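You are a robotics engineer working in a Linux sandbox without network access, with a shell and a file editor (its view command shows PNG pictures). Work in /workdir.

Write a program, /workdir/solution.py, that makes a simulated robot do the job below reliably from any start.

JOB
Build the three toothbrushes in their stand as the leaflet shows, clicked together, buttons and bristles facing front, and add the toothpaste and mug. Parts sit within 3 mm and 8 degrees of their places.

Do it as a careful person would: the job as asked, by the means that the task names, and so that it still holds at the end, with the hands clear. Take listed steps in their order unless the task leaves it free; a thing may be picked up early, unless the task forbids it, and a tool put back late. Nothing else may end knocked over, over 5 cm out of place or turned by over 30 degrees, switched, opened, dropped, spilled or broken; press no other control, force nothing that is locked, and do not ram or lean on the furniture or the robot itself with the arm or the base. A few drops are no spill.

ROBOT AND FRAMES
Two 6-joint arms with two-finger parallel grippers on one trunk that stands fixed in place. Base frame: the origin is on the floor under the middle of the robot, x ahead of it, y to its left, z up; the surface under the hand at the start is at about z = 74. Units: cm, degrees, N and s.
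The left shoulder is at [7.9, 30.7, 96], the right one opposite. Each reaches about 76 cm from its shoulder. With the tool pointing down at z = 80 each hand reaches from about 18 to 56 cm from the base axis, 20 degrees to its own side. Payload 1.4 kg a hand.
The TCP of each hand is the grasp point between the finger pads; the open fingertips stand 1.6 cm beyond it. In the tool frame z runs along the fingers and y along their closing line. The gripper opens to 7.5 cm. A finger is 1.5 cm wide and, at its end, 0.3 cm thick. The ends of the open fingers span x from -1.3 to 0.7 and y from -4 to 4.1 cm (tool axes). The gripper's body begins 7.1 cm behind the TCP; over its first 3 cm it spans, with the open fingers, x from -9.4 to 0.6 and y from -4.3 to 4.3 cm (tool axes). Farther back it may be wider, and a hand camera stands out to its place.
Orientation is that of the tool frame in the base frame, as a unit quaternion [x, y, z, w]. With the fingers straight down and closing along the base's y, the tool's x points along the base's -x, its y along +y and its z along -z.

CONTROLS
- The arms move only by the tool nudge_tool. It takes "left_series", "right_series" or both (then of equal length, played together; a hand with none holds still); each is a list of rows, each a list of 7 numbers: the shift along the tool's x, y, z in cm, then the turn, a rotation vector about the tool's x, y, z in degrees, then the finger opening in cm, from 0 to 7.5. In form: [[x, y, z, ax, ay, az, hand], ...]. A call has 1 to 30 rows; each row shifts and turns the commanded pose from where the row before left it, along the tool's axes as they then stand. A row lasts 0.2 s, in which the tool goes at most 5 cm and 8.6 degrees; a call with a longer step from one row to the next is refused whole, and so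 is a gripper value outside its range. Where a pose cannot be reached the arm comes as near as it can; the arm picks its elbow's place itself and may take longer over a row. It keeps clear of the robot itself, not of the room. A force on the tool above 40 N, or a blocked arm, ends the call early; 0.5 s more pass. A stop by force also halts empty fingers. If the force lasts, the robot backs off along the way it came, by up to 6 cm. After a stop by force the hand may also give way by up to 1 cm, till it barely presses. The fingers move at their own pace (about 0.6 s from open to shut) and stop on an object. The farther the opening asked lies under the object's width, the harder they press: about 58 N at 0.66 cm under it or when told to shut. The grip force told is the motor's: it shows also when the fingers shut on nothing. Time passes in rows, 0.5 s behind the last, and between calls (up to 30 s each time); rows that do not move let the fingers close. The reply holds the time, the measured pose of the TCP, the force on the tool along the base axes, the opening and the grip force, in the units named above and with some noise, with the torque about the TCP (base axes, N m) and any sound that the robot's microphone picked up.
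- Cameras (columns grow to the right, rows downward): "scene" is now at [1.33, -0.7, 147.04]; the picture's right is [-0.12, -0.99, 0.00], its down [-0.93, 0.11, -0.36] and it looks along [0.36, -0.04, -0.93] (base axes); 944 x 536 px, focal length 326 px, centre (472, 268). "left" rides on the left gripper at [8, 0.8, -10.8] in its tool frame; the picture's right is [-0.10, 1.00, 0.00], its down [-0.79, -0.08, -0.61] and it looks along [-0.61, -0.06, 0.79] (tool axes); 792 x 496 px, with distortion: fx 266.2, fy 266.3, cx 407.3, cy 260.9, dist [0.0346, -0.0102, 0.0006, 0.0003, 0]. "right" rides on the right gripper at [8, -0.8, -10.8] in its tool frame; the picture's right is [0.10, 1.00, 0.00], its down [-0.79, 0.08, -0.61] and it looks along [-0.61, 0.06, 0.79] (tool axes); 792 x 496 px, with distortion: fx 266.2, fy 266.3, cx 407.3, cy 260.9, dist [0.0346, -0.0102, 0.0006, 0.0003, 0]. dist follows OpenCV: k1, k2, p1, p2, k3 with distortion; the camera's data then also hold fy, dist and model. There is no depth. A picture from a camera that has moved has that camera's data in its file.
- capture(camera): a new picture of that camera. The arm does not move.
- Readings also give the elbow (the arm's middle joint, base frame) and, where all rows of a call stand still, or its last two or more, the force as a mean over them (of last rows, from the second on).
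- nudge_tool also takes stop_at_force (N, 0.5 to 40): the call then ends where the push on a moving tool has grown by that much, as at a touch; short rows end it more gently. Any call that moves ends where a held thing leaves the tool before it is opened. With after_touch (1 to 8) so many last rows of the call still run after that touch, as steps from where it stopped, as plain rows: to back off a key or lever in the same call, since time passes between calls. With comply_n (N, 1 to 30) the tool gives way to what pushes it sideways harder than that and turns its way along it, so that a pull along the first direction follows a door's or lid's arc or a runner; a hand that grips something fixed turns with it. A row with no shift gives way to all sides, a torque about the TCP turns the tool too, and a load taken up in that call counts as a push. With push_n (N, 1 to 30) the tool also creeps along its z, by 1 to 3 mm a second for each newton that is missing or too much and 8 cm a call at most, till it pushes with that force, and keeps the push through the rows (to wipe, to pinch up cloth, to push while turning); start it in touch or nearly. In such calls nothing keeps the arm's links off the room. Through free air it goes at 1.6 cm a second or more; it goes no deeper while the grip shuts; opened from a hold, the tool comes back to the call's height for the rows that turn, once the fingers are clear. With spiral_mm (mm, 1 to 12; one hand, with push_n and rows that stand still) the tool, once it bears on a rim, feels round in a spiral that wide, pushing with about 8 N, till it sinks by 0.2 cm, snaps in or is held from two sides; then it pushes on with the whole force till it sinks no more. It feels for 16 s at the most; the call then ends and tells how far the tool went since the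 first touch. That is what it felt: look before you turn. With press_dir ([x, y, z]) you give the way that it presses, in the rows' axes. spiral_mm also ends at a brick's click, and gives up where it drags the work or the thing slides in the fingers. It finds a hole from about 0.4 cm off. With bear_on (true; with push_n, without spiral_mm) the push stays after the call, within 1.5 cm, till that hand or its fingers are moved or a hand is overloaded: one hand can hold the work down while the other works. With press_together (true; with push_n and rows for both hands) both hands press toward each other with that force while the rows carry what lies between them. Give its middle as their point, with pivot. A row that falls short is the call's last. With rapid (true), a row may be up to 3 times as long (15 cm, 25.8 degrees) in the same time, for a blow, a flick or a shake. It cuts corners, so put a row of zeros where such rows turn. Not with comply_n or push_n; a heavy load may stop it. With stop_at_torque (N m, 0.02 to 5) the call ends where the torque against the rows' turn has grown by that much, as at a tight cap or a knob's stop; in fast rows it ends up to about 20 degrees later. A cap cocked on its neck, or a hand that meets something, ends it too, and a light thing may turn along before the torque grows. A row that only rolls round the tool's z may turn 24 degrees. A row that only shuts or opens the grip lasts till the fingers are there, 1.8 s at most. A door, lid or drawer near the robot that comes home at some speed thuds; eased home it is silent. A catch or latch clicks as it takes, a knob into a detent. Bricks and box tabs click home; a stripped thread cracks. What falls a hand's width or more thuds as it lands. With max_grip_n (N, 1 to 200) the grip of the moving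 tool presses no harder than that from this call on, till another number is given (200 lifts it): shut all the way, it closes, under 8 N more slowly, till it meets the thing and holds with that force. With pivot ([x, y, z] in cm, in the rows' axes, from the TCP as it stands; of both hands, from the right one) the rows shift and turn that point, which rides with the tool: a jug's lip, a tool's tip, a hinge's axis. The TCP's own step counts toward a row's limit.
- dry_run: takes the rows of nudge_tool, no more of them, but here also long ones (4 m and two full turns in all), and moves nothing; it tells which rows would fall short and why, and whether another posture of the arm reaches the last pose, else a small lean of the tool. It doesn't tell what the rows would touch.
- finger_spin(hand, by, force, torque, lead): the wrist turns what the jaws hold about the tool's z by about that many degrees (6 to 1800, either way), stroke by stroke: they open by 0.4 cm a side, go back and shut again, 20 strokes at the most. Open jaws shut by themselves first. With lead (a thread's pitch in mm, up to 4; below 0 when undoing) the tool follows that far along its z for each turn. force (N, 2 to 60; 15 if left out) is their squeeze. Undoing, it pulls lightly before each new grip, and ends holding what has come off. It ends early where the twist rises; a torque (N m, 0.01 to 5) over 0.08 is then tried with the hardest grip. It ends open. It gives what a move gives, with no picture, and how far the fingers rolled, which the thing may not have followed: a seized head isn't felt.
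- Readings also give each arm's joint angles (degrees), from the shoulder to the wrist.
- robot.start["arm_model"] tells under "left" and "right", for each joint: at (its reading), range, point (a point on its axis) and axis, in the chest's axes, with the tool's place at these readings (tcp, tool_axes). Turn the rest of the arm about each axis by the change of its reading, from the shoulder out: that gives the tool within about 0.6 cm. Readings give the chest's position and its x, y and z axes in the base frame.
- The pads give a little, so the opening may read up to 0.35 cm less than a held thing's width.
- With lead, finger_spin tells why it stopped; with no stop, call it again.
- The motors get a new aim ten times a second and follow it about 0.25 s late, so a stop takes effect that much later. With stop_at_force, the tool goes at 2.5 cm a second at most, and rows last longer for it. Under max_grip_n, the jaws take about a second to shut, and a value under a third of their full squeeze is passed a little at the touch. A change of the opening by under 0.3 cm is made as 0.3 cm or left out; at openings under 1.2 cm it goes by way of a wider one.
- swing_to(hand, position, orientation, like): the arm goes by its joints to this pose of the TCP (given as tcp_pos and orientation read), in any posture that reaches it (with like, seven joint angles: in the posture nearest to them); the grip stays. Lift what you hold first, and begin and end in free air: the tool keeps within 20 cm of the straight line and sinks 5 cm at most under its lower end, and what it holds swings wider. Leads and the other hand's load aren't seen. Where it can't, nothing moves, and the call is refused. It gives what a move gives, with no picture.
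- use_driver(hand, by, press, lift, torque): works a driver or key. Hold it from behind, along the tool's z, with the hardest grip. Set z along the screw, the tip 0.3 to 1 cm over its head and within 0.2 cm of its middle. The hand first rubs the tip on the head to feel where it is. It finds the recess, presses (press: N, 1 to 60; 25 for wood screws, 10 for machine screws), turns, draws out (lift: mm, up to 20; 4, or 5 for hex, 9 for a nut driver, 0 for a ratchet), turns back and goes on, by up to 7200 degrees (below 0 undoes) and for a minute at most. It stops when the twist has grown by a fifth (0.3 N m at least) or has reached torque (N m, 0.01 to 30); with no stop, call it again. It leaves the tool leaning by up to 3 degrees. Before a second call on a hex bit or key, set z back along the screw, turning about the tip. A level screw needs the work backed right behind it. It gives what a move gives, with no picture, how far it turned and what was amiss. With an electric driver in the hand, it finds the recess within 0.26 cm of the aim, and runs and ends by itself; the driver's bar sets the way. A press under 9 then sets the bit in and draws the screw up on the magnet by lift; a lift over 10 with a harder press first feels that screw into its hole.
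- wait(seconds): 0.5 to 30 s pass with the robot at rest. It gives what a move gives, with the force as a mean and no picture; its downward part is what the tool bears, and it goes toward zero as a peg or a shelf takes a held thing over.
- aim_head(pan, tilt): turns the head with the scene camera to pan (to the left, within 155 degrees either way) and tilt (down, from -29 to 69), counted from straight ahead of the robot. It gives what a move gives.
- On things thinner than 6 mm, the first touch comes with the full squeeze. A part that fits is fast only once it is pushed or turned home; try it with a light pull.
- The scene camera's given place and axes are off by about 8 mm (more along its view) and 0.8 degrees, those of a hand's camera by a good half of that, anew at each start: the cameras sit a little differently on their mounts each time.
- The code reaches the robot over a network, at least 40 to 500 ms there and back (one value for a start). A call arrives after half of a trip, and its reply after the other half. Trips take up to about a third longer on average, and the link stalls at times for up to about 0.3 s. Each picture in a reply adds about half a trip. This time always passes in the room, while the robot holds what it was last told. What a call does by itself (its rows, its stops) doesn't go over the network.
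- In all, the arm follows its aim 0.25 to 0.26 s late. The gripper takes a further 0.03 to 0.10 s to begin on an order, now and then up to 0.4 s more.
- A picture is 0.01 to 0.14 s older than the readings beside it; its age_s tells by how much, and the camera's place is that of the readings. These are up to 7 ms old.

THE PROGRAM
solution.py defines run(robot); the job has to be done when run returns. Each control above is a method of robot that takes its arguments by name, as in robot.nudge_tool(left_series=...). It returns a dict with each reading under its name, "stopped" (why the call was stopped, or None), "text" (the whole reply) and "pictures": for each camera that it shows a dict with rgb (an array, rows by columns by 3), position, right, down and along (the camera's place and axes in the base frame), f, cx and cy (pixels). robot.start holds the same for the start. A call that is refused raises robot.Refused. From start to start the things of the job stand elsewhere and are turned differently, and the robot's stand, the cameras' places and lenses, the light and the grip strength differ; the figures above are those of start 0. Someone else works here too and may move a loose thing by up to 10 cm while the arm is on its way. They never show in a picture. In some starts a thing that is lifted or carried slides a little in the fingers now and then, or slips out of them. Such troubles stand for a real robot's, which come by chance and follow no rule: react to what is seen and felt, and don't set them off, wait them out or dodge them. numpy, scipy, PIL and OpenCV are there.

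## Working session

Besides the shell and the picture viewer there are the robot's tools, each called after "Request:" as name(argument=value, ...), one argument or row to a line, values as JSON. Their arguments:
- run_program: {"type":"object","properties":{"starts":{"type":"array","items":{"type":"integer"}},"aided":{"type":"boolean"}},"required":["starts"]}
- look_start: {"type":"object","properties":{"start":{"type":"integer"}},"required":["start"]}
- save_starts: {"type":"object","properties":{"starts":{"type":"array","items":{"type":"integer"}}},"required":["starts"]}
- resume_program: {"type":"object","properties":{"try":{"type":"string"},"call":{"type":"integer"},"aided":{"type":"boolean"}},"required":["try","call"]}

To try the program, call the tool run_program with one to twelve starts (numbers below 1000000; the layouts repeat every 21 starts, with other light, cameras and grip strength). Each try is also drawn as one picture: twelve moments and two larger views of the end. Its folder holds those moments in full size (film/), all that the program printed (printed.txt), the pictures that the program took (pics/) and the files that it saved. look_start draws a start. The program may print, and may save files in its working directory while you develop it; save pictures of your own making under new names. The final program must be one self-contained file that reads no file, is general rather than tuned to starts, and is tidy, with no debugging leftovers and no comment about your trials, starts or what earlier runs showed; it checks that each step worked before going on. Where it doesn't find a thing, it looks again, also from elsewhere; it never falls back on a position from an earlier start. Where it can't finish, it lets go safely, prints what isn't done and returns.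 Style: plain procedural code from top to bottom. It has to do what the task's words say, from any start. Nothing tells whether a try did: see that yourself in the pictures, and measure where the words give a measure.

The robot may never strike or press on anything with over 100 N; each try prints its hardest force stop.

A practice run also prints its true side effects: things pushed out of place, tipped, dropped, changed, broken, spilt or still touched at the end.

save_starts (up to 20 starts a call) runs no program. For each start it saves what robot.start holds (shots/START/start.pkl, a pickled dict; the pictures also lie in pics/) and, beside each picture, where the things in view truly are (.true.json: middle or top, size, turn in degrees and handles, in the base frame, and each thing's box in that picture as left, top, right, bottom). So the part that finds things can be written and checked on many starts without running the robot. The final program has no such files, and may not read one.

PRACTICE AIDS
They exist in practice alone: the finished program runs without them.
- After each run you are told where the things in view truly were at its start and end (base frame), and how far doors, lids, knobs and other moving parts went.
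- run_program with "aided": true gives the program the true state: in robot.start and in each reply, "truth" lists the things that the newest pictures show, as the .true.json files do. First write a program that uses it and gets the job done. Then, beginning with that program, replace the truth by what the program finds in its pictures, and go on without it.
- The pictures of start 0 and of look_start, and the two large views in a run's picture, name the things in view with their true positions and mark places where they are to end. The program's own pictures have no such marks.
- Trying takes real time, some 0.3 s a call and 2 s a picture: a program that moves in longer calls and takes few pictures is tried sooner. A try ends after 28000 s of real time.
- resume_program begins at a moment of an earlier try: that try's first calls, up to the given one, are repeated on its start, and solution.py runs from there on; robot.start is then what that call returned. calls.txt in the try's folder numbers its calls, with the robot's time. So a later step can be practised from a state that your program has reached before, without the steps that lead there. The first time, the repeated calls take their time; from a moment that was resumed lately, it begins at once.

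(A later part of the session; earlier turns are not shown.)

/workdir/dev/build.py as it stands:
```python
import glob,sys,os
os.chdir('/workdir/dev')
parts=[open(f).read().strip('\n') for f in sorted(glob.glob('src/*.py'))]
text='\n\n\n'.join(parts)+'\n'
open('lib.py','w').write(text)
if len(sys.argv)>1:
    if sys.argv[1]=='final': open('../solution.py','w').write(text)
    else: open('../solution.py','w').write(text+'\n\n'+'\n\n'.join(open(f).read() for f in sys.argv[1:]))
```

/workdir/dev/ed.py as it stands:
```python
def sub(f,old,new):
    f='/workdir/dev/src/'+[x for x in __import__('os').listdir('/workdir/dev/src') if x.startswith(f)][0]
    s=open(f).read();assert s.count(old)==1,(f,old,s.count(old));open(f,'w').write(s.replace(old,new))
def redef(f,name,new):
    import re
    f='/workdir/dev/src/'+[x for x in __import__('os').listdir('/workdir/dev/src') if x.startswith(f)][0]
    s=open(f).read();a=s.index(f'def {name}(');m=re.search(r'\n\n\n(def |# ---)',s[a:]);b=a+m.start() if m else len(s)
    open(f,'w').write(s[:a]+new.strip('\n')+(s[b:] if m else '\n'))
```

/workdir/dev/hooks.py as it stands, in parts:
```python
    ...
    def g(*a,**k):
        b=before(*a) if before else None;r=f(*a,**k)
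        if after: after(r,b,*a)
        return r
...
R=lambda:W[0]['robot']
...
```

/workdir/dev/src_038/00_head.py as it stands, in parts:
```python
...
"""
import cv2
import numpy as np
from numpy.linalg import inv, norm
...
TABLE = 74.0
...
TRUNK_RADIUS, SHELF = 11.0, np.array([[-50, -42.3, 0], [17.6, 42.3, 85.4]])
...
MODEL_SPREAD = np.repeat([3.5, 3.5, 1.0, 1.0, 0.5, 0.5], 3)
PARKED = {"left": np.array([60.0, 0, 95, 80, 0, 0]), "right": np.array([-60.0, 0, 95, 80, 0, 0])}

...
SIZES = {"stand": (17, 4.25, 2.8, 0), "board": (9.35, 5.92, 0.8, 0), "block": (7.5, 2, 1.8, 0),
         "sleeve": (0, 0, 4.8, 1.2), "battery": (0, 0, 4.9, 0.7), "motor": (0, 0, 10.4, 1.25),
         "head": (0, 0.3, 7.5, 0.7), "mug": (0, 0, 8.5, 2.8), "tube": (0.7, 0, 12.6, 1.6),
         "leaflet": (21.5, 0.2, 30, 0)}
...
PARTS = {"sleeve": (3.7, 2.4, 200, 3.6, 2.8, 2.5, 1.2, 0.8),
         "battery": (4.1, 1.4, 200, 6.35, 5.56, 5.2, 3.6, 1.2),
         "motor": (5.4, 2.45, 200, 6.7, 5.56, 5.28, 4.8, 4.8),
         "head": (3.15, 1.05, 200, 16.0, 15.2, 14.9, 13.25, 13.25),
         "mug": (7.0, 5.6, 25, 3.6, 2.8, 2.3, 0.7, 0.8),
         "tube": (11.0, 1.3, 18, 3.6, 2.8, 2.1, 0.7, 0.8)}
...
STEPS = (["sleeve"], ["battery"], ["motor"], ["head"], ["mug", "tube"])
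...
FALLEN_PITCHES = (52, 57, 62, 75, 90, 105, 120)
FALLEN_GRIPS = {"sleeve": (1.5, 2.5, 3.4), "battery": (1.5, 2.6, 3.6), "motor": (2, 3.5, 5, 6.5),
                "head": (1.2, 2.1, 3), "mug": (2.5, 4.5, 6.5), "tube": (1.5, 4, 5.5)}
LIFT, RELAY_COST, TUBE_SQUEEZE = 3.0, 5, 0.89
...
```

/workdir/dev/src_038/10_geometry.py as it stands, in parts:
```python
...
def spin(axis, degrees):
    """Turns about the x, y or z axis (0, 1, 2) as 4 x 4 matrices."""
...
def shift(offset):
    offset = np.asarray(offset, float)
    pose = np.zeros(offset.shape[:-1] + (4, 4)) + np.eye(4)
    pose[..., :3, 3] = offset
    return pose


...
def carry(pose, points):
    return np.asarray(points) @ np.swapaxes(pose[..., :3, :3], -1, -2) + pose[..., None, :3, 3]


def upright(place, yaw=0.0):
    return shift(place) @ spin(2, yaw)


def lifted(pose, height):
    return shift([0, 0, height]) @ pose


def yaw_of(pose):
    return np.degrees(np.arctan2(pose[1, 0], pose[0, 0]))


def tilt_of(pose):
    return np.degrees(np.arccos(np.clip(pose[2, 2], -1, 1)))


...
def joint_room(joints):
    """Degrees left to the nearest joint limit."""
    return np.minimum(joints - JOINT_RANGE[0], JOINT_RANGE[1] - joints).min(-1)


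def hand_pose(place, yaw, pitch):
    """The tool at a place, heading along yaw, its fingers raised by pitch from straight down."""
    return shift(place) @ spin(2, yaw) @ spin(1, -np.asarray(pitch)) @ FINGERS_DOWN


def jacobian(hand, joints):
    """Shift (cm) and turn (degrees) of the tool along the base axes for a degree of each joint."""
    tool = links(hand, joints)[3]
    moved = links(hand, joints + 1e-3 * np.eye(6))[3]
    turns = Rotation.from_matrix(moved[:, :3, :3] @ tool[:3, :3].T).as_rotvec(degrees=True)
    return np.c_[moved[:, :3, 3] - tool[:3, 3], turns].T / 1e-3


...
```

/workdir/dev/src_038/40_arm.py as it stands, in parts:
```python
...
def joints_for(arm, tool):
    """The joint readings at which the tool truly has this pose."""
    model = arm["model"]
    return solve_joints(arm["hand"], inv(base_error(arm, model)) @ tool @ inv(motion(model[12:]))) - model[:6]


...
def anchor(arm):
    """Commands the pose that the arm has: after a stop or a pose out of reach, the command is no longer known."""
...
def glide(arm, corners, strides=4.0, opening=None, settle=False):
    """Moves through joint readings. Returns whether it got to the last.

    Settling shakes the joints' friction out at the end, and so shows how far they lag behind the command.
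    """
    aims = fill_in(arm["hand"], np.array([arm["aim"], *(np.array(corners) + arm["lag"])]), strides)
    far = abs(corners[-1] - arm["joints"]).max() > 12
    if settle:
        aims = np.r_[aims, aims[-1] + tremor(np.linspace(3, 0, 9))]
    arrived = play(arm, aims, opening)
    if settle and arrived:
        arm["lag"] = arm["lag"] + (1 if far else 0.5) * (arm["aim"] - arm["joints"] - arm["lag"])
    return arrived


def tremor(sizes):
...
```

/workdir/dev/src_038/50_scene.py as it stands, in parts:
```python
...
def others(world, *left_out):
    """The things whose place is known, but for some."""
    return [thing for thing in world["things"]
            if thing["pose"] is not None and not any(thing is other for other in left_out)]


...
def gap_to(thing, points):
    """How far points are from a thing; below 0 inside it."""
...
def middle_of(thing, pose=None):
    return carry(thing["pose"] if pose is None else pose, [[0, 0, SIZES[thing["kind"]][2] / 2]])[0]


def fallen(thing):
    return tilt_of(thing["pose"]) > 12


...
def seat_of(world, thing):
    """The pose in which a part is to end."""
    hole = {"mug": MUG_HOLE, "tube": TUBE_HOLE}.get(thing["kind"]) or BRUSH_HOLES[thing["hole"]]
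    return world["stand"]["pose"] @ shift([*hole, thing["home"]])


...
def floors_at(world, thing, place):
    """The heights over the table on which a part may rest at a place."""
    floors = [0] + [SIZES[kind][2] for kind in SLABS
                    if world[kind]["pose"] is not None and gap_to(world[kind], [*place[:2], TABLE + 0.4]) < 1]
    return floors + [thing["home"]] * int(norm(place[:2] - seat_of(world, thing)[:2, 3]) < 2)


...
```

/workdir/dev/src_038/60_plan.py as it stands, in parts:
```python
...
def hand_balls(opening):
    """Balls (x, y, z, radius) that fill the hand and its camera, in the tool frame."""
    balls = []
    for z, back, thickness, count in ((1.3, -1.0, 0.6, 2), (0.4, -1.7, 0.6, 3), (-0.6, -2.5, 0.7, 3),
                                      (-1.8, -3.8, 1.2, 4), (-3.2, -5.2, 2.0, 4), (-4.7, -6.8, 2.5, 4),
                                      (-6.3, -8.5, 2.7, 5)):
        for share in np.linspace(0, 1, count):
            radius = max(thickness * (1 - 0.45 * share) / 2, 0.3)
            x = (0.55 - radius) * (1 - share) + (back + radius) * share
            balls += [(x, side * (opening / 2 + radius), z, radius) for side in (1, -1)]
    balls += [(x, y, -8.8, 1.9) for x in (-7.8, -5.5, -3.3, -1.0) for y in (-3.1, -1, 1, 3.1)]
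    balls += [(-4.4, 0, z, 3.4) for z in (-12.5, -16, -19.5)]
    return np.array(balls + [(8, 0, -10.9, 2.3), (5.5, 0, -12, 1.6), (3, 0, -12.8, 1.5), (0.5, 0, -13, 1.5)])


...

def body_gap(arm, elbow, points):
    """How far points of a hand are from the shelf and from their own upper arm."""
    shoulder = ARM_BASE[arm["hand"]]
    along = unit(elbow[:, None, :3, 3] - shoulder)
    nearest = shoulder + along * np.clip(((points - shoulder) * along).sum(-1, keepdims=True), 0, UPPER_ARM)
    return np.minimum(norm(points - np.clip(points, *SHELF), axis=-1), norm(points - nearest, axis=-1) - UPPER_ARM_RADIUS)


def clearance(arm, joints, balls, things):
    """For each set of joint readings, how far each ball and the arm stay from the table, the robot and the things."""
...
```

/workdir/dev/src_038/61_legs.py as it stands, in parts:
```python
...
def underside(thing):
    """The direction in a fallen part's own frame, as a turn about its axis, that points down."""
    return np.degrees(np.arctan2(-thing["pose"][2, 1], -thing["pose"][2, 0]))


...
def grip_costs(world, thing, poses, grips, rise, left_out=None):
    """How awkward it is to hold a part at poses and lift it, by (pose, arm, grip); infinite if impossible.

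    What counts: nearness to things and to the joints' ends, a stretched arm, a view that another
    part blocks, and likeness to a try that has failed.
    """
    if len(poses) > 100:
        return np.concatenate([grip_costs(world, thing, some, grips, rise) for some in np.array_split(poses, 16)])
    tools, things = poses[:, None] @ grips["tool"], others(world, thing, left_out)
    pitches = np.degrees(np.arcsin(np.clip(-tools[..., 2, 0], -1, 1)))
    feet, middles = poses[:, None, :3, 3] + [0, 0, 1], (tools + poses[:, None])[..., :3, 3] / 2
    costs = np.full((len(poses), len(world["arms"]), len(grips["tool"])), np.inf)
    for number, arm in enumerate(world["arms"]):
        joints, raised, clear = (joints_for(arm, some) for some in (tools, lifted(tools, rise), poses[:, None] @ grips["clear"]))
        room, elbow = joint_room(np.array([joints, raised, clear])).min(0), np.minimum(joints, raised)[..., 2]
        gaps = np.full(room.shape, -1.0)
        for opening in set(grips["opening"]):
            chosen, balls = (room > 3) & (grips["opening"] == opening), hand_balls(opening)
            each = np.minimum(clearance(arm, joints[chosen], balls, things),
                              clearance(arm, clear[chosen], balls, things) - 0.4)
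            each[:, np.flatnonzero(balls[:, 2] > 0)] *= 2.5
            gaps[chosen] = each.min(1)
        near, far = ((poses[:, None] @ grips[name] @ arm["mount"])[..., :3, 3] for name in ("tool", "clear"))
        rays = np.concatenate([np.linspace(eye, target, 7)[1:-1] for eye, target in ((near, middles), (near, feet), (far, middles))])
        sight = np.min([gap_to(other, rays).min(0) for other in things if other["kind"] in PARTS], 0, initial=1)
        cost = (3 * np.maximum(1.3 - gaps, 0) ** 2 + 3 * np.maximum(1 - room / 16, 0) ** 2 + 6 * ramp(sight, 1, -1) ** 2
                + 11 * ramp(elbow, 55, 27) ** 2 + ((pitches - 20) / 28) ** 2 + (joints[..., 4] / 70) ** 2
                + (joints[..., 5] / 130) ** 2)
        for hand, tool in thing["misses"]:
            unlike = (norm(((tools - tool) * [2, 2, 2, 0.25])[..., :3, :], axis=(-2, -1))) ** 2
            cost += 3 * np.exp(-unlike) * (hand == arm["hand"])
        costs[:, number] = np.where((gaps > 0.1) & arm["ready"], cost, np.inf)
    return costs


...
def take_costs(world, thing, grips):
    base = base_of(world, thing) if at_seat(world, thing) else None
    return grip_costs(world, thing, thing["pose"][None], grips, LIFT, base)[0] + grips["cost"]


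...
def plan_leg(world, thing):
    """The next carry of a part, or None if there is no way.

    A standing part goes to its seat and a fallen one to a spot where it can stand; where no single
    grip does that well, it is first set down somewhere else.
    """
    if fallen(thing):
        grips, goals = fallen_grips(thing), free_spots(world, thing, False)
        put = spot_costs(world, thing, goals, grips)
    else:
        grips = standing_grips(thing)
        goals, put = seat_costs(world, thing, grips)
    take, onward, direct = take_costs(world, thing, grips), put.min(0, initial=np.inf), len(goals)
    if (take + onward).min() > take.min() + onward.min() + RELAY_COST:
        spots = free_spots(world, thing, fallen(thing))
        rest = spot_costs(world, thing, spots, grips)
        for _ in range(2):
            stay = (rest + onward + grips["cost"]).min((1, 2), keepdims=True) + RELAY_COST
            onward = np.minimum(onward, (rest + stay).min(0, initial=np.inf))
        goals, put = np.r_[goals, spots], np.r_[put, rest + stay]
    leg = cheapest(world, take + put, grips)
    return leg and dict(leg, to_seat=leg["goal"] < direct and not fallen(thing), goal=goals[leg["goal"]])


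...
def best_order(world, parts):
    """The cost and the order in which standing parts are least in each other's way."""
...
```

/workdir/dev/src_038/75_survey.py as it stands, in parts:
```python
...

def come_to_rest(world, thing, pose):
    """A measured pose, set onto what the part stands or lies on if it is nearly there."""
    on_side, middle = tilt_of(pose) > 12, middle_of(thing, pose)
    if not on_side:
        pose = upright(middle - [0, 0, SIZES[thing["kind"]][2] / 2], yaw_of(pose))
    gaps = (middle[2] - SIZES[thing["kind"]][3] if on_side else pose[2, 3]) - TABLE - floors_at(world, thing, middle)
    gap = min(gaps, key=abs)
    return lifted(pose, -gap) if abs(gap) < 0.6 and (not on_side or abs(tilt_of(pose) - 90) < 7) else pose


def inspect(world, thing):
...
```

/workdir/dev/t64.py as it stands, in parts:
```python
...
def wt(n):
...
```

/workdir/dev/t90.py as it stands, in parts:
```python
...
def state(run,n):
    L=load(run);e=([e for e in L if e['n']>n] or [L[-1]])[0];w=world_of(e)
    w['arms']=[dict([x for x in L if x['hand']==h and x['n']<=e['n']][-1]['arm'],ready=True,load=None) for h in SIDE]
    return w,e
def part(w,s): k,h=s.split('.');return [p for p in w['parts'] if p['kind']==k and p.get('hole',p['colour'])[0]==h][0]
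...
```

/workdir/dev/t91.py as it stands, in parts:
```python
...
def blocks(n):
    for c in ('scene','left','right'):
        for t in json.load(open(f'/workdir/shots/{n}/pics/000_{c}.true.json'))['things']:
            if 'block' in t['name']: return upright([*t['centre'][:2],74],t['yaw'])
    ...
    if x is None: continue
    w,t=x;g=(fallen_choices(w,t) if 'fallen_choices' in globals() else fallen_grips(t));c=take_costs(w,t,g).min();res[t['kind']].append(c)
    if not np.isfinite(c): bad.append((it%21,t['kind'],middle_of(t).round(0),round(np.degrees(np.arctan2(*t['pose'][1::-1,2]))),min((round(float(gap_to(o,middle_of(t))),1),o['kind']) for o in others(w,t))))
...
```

```bash
cd /workdir/dev; cat > e.py <<'E'
from ed import *
# hand model: the fingers' bases are full blocks
sub('60','''                                      (-1.8, -3.8, 1.2, 4), (-3.2, -5.2, 2.0, 4), (-4.7, -6.8, 2.5, 4),
                                      (-6.3, -8.5, 2.7, 5)):
        for share in np.linspace(0, 1, count):
            radius = max(thickness * (1 - 0.45 * share) / 2, 0.3)
''','''                                      (-1.8, -3.8, 1.2, 4), (-3.2, -5.6, 2.0, 4), (-4.7, -8, 2.6, 4),
                                      (-6.1, -9.4, 2.9, 5)):
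        for share in np.linspace(0, 1, count):
            radius = max(thickness * (1 - 0.45 * share * (z > -4)) / 2, 0.3)
''')
sub('50','''def fallen(thing):''','''def lowest_point(thing, pose):
    return min(carry(pose, piece["points"])[:, 2].min() for piece in thing["shape"])


def fallen(thing):''')
redef('75','come_to_rest','''
def come_to_rest(world, thing, pose):
    """A measured pose, set onto what the part stands or lies on if it is nearly there."""
    middle = middle_of(thing, pose)
    if tilt_of(pose) <= 12:
        pose = upright(middle - [0, 0, SIZES[thing["kind"]][2] / 2], yaw_of(pose))
    height = lowest_point(thing, pose) - TABLE
    gap = min(height - floors_at(world, thing, middle), key=abs)
    return lifted(pose, -gap) if abs(gap) < 0.6 or height < 0 else pose
''')
redef('61','fallen_grips','''
def grips_from_above(thing, choices):
    """Grips of a part that lies on its side, with the fingertips just over what it lies on.

    Each choice gives the grip's level along the part, the hand's pitch against the part's axis,
    its sway about that axis, its roll and the fingers' spare opening.
    """
    _, _, length, radius = SIZES[thing["kind"]]
    level, pitch, sway, roll, spare = np.transpose(choices)
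    by_ends = abs(roll) == 90
    width = np.where(by_ends, length, 2 * radius - 0.2 * (thing["kind"] == "head"))
    opening = np.minimum(width + spare, 7.3)
    tool = spin(2, underside(thing) + sway) @ hand_pose(np.outer(level, [0, 0, 1]), 0, pitch) @ spin(2, roll)
    rises = (thing["pose"] @ tool)[:, 2]
    tips = np.array([hand_balls(some)[:10, :3] for some in opening]) @ rises[:, :3, None]
    short = max(lowest_point(thing, thing["pose"]), TABLE) + 0.55 - tips.min((1, 2)) - rises[:, 3]
    back = np.clip(short / np.maximum(-rises[:, 2], 0.1), 0, 1.5)
    tool = tool @ shift(np.outer(back, [0, 0, -1]))
    cost = (((level - 0.45 * length) / 3) ** 2 + 0.5 * (2 - spare) + 2.0 * by_ends + abs(sway) / 10 * ~by_ends
            + 100 * np.maximum(short + 1.4 * rises[:, 2], 0))
    return dict(tool=tool, clear=tool @ shift([0, 0, -radius - 4]), width=width, opening=opening, cost=cost,
                slack=0.25 * (spare < 1))


def fallen_grips(world, thing):
    """The usual ways to hold a fallen part, and the best of the odd ones for where it lies.

    The low pitches are the ones that can stand it up. A short part may also be held by its ends.
    """
    levels, length = FALLEN_GRIPS[thing["kind"]], SIZES[thing["kind"]][2]
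    usual = list(product(levels, FALLEN_PITCHES, [0], (0, 180), (1, 2)))
    odd = list(product(levels, (55, 65, 78, 90, 102, 115, 125), (0, 12, -12, 24, -24, 36, -36), (0, 180), (0.6, 1.2)))
    odd += list(product([length / 2], (80, 90, 100), range(-45, 46, 15), (90, -90), (0.8, 1.6))) * (length < 5.5)
    best = take_costs(world, thing, grips_from_above(thing, odd)).min(0).argsort()[:16]
    return grips_from_above(thing, usual + [odd[number] for number in best])
''')
sub('61','grips, goals = fallen_grips(thing),','grips, goals = fallen_grips(world, thing),')
sub('00','import cv2\n','from itertools import product\n\nimport cv2\n')
sub('61','''        gaps = np.full(room.shape, -1.0)
''','''        gaps = np.full((*room.shape, 2), -1.0)
''')
sub('61','''            each[:, np.flatnonzero(balls[:, 2] > 0)] *= 2.5
            gaps[chosen] = each.min(1)
''','''            gaps[chosen] = np.c_[2.5 * each[:, :TIP_BALLS].min(1), each[:, TIP_BALLS:].min(1)]
''')
sub('61','''        sight = np.min([gap_to(other, rays).min(0) for other in things if other["kind"] in PARTS], 0, initial=1)
        cost = (3 * np.maximum(1.3 - gaps, 0) ** 2''','''        sight = np.min([shelf_gap(rays), *(gap_to(other, rays) for other in things if other["kind"] in PARTS)], (0, 1))
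        cost = (3 * np.maximum(1.3 - gaps.min(-1), 0) ** 2''')
sub('61','''        costs[:, number] = np.where((gaps > 0.1) & arm["ready"], cost, np.inf)''',
'''        free = (gaps[..., 0] > 0.1 - 2.5 * grips.get("slack", 0)) & (gaps[..., 1] > 0.1)
        costs[:, number] = np.where(free & arm["ready"], cost, np.inf)''')
sub('61','''What counts: nearness to things and to the joints' ends, a stretched arm, a view that another
    part blocks, and likeness to a try that has failed.''','''What counts: nearness to things and to the joints' ends, a stretched arm, a blocked view, and
    likeness to a try that has failed. A grip's slack lets the fingertips wedge into a tight gap.''')
sub('60','''def body_gap(arm, elbow, points):''','''def shelf_gap(points):
    beyond = np.maximum(SHELF[0] - points, points - SHELF[1])
    return norm(np.maximum(beyond, 0), axis=-1) + np.minimum(beyond.max(-1), 0)


def body_gap(arm, elbow, points):''')
sub('60','''np.minimum(norm(points - np.clip(points, *SHELF), axis=-1), norm''','''np.minimum(shelf_gap(points), norm''')
sub('60','''that fill the hand and its camera, in the tool frame."""''','''that fill the hand and its camera, in the tool frame; the fingertips first."""''')
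sub('61','hand_balls(some)[:10, :3]','hand_balls(some)[:TIP_BALLS, :3]')
sub('00','''PARKED = {''','''TIP_BALLS = 10
PARKED = {''')
# a settled move that something holds up
sub('40','''    if settle and arrived:
''','''    if settle and arrived:
        if norm(jacobian(arm["hand"], arm["joints"])[:3] @ (arm["aim"] - arm["joints"])) > 1.9:
            anchor(arm)
            return False
''')
sub('40','''    Settling shakes the joints' friction out at the end, and so shows how far they lag behind the command.
''','''    Settling shakes the joints' friction out at the end, and so shows how far they lag behind the
    command. A hand that lags far behind rests on something, and is told to stay where it is.
''')
E
python3 e.py; python3 build.py; sed -i 's/g=(fallen_choices(w,t) if .fallen_choices. in globals() else fallen_grips(t))/g=fallen_grips(w,t)/' t91.py; sed -i 's/fallen_grips(t)/fallen_grips(w,t)/' t90.py; grep -n "fallen_grips" src/*.py; time python3 t91.py 420 30
```

```text
src/61_legs.py:48:def fallen_grips(world, thing):
src/61_legs.py:141:        grips, goals = fallen_grips(world, thing), free_spots(world, thing, False)
motor 92 none 0.03 >10 0.08
battery 72 none 0.03 >10 0.04
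tube 43 none 0.02 >10 0.05
mug 28 none 0.04 >10 0.04
sleeve 88 none 0.0 >10 0.03
head 97 none 0.01 >10 0.12
(8, 'mug', array([62., 10., 77.]), -50, (6.5, 'stand'))
(0, 'battery', array([63., -7., 75.]), 136, (2.6, 'stand'))
(2, 'head', array([72., 15., 75.]), -26, (3.1, 'stand'))
(17, 'motor', array([ 47., -33.,  76.]), 72, (1.2, 'board'))
(0, 'motor', array([ 46., -43.,  76.]), -118, (1.2, 'board'))
(10, 'tube', array([60.,  5., 76.]), -111, (4.5, 'stand'))
(6, 'battery', array([ 68., -12.,  75.]), 51, (2.1, 'stand'))
(20, 'motor', array([ 50., -36.,  76.]), 52, (1.2, 'board'))
real	1m55.878s
user	1m53.942s
sys	0m0.851s
```

```bash
cd /workdir/dev; cat > t92.py <<'E'
from t91 import *
if len(sys.argv)>1:
    import lib,glob
    code=''.join(open(f).read()+'\n\n' for f in sorted(glob.glob(sys.argv[1]+'/*.py')));exec(code,globals())
for n in range(21):
    w=wt(n);w['block']['pose']=blocks(n);s=f"{n:2d}";tot=0
    for kinds in STEPS:
        due=[p for p in w['parts'] if p['kind'] in kinds and p['pose'] is not None]
        while due:
            t=best_order(w,due)[1][0];due=[p for p in due if p is not t]
            for i in range(4):
                l=plan_leg(w,t)
                if l is None: s+=f" {t['kind']}:NONE";break
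                if l['to_seat']: tot+=l['cost'];s+=f" {t['kind'][:2]}{l['cost']:.0f}"*int(l['cost']>4);break
                t['pose']=l['goal'];s+=f" R.{t['kind']}"
            t.update(pose=seat_of(w,t),placed=True)
        for p in w['parts']:
            if p['kind'] in kinds: p.update(pose=seat_of(w,p),placed=True)
    print(s,'|',round(tot,1),flush=True)
E
(OMP_NUM_THREADS=1 python3 t92.py src_038 > o1.txt 2>&1 &) ; OMP_NUM_THREADS=1 python3 t92.py > o2.txt 2>&1; sleep 8; paste -d'\n' o1.txt o2.txt
```

```text
Still running in the background as job /tmp/bash_jobs.1000/489221ef3c66 (pid 12191).
```

```bash
cd /workdir/dev; sleep 20; paste -d'\n' o1.txt o2.txt
```

```text
 0 R.head R.head R.tube | 19.7
 0 R.head R.head R.tube | 20.5
 1 mo6 R.head R.head R.tube | 14.2
 1 R.motor R.head R.head R.tube | 9.6
 2 sl5 mo9 he5 he5 he11 R.mug R.tube tu15 | 74.2
 2 sl5 mo5 mo9 he5 he5 he11 R.mug R.tube tu20 | 79.7
 3 R.tube | 12.4
 3 R.tube | 13.7
 4 R.head R.head R.head | 9.2
 4 R.head R.head R.head | 9.9
 5 he6 R.tube | 19.5
 5 mo5 he6 R.tube | 22.0
 6 sl6 R.head R.head R.head he5 tu16 | 44.7
 6 sl6 R.head R.head R.head he5 tu20 | 48.3
 7 R.head R.head R.head | 13.3
 7 R.head R.head R.head | 13.4
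 8 ba5 mo5 mo4 R.head R.head R.tube | 29.0
 8 ba5 mo5 mo6 R.head R.head R.tube | 29.9
 9 mo6 R.head R.head R.head R.tube | 12.7
 9 mo6 R.head R.head R.head R.tube | 14.0
10 R.head he6 R.tube | 18.7
10 mo5 R.head he6 R.tube | 21.3
11 R.motor R.head R.head R.head | 13.8
11 R.motor R.head R.head R.head | 13.9
12 mo5 R.head R.head R.head R.tube | 11.6
12 mo5 R.head R.head R.head R.tube | 12.2
13 R.head he5 | 17.5
13 R.head he5 | 18.2
14 he5 tu16 | 32.1
14 mo5 he5 tu21 | 38.7
15 R.head R.head R.tube | 15.1
15 R.head R.head R.tube | 15.4
16 R.head R.tube | 10.1
16 sl5 mo5 R.head R.tube | 14.7
17 R.motor mo7 R.head R.head R.head tu15 | 46.6
17 R.motor mo7 R.head R.head R.head tu19 | 50.9
18 he6 | 22.4
18 he6 | 23.7
19 R.mug | 11.3
19 R.mug | 13.2
20 sl4 sl4 he4 tube:NONE | 21.0
20 sl4 sl4 he4 tube:NONE | 22.2
```

```bash
cd /workdir/dev; for a in "038_start115 187 battery.p" "038_start119 86 sleeve.p" "038_start119 150 battery.o" "038_start121 163 sleeve.t" "038_start122 192 sleeve.o" "038_start121 424 tube.b"; do python3 t90.py $a | grep "finite\|^(\|None$"; done
```

```text
finite takes [0 0] min [inf inf]
None
finite takes [16  0] min [3.23  inf]
('left', np.float64(18.45005152728936), array([45.2 , 45.92, 75.2 ]))
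finite takes [4 0] min [40.12   inf]
('left', np.float64(117.22974598653587), array([38.63,  8.37, 74.7 ]))
finite takes [16  4] min [6.46 6.06]
('left', np.float64(23.448813822201302), array([44. , 27.6, 75.2]))
finite takes [21 73] min [1.69 1.72]
('right', np.float64(8.836199725367697), array([50., -6., 74.]))
finite takes [16  0] min [5.83  inf]
('left', np.float64(21.577999330809824), array([25.7, 42. , 75.6]))
```

```bash
cd /workdir/dev; python3 - <<'E'
from t90 import *
w,e=state('038_start115',187);t=part(w,'battery.p')
ch=list(product([2.45],(70,80,90,100,110),range(-60,61,10),(90,-90),(0.8,)));g=grips_from_above(t,ch)
for a in w['arms']:
    tools=t['pose']@g['tool'];q=[joints_for(a,x) for x in (tools,lifted(tools,LIFT),t['pose']@g['clear'])]
    room=joint_room(np.array(q)).min(0)
    for k in np.flatnonzero(room>3)[::2][:14]:
        B=hand_balls(g['opening'][k]);c=clearance(a,q[0][[k]],B,others(w,t))[0];c2=clearance(a,q[2][[k]],B,others(w,t))[0]
        i=c.argmin();P=carry(tools[k],B[:,:3]);print(a['hand'],ch[k],round(room[k]),c.min().round(2),c2.min().round(2),B[i] if i<len(B) else i,[(o['kind'],float((gap_to(o,P)-B[:,3]).min().round(2))) for o in others(w,t) if (gap_to(o,P)-B[:,3]).min()<.3])
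E
```

```text
left (2.45, 70, -60, 90, 0.8) 43 -2.78 -0.79 [  8.    0.  -10.9   2.3] [('stand', -0.63), ('sleeve', -1.35), ('sleeve', -1.48)]
left (2.45, 70, -40, 90, 0.8) 55 -0.66 0.33 [-6.19  4.3  -6.1   1.45] [('stand', -0.3), ('sleeve', -0.3), ('mug', -0.66)]
left (2.45, 80, -60, 90, 0.8) 42 -2.46 -1.01 [  8.    0.  -10.9   2.3] [('stand', -0.81), ('sleeve', -1.07), ('sleeve', -1.95)]
left (2.45, 80, -40, 90, 0.8) 54 -0.42 -0.43 [-0.75 -4.15 -4.7   1.3 ] [('stand', -0.35), ('sleeve', -0.42)]
left (2.45, 90, -60, 90, 0.8) 44 -2.33 -1.52 [  8.    0.  -10.9   2.3] [('stand', -0.6), ('sleeve', -1.42), ('sleeve', -0.97)]
left (2.45, 90, -40, 90, 0.8) 51 -0.35 -0.19 [ 0.2  -3.2  -0.6   0.35] [('stand', -0.35), ('sleeve', -0.12)]
left (2.45, 100, -60, 90, 0.8) 50 -2.38 -1.59 [  8.    0.  -10.9   2.3] [('stand', -0.64), ('sleeve', -1.51), ('sleeve', 0.16)]
left (2.45, 100, -40, 90, 0.8) 45 -0.56 0.43 [-0.05 -3.45 -1.8   0.6 ] [('stand', -0.56)]
left (2.45, 110, -60, 90, 0.8) 44 -2.62 -0.38 [  8.    0.  -10.9   2.3] [('stand', -1.0), ('sleeve', -0.68), ('sleeve', 0.08)]
left (2.45, 110, -40, 90, 0.8) 34 -0.6 0.23 [-0.05 -3.45 -1.8   0.6 ] [('stand', -0.6)]
right (2.45, 80, -60, 90, 0.8) 19 -2.46 -1.01 [  8.    0.  -10.9   2.3] [('stand', -0.81), ('sleeve', -1.07), ('sleeve', -1.95)]
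right (2.45, 90, -50, 90, 0.8) 34 -0.75 -0.96 [-0.75 -4.15 -4.7   1.3 ] [('stand', -0.5), ('sleeve', -0.48), ('sleeve', -0.75)]
right (2.45, 100, -60, 90, 0.8) 45 -2.38 -1.59 [  8.    0.  -10.9   2.3] [('stand', -0.64), ('sleeve', -1.51), ('sleeve', 0.16)]
right (2.45, 100, -40, 90, 0.8) 40 -0.56 0.43 [-0.05 -3.45 -1.8   0.6 ] [('stand', -0.56)]
right (2.45, 110, -60, 90, 0.8) 51 -2.62 -0.38 [  8.    0.  -10.9   2.3] [('stand', -1.0), ('sleeve', -0.68), ('sleeve', 0.08)]
right (2.45, 110, -40, 90, 0.8) 54 -0.6 0.23 [-0.05 -3.45 -1.8   0.6 ] [('stand', -0.6)]
right (2.45, 110, -20, 90, 0.8) 22 -0.58 0.92 [-0.05 -3.45 -1.8   0.6 ] [('stand', -0.58)]
```

```bash
cd /workdir/dev; python3 build.py log.py hooks.py x7.py; wc -l ../solution.py
```

```text
2227 ../solution.py
```

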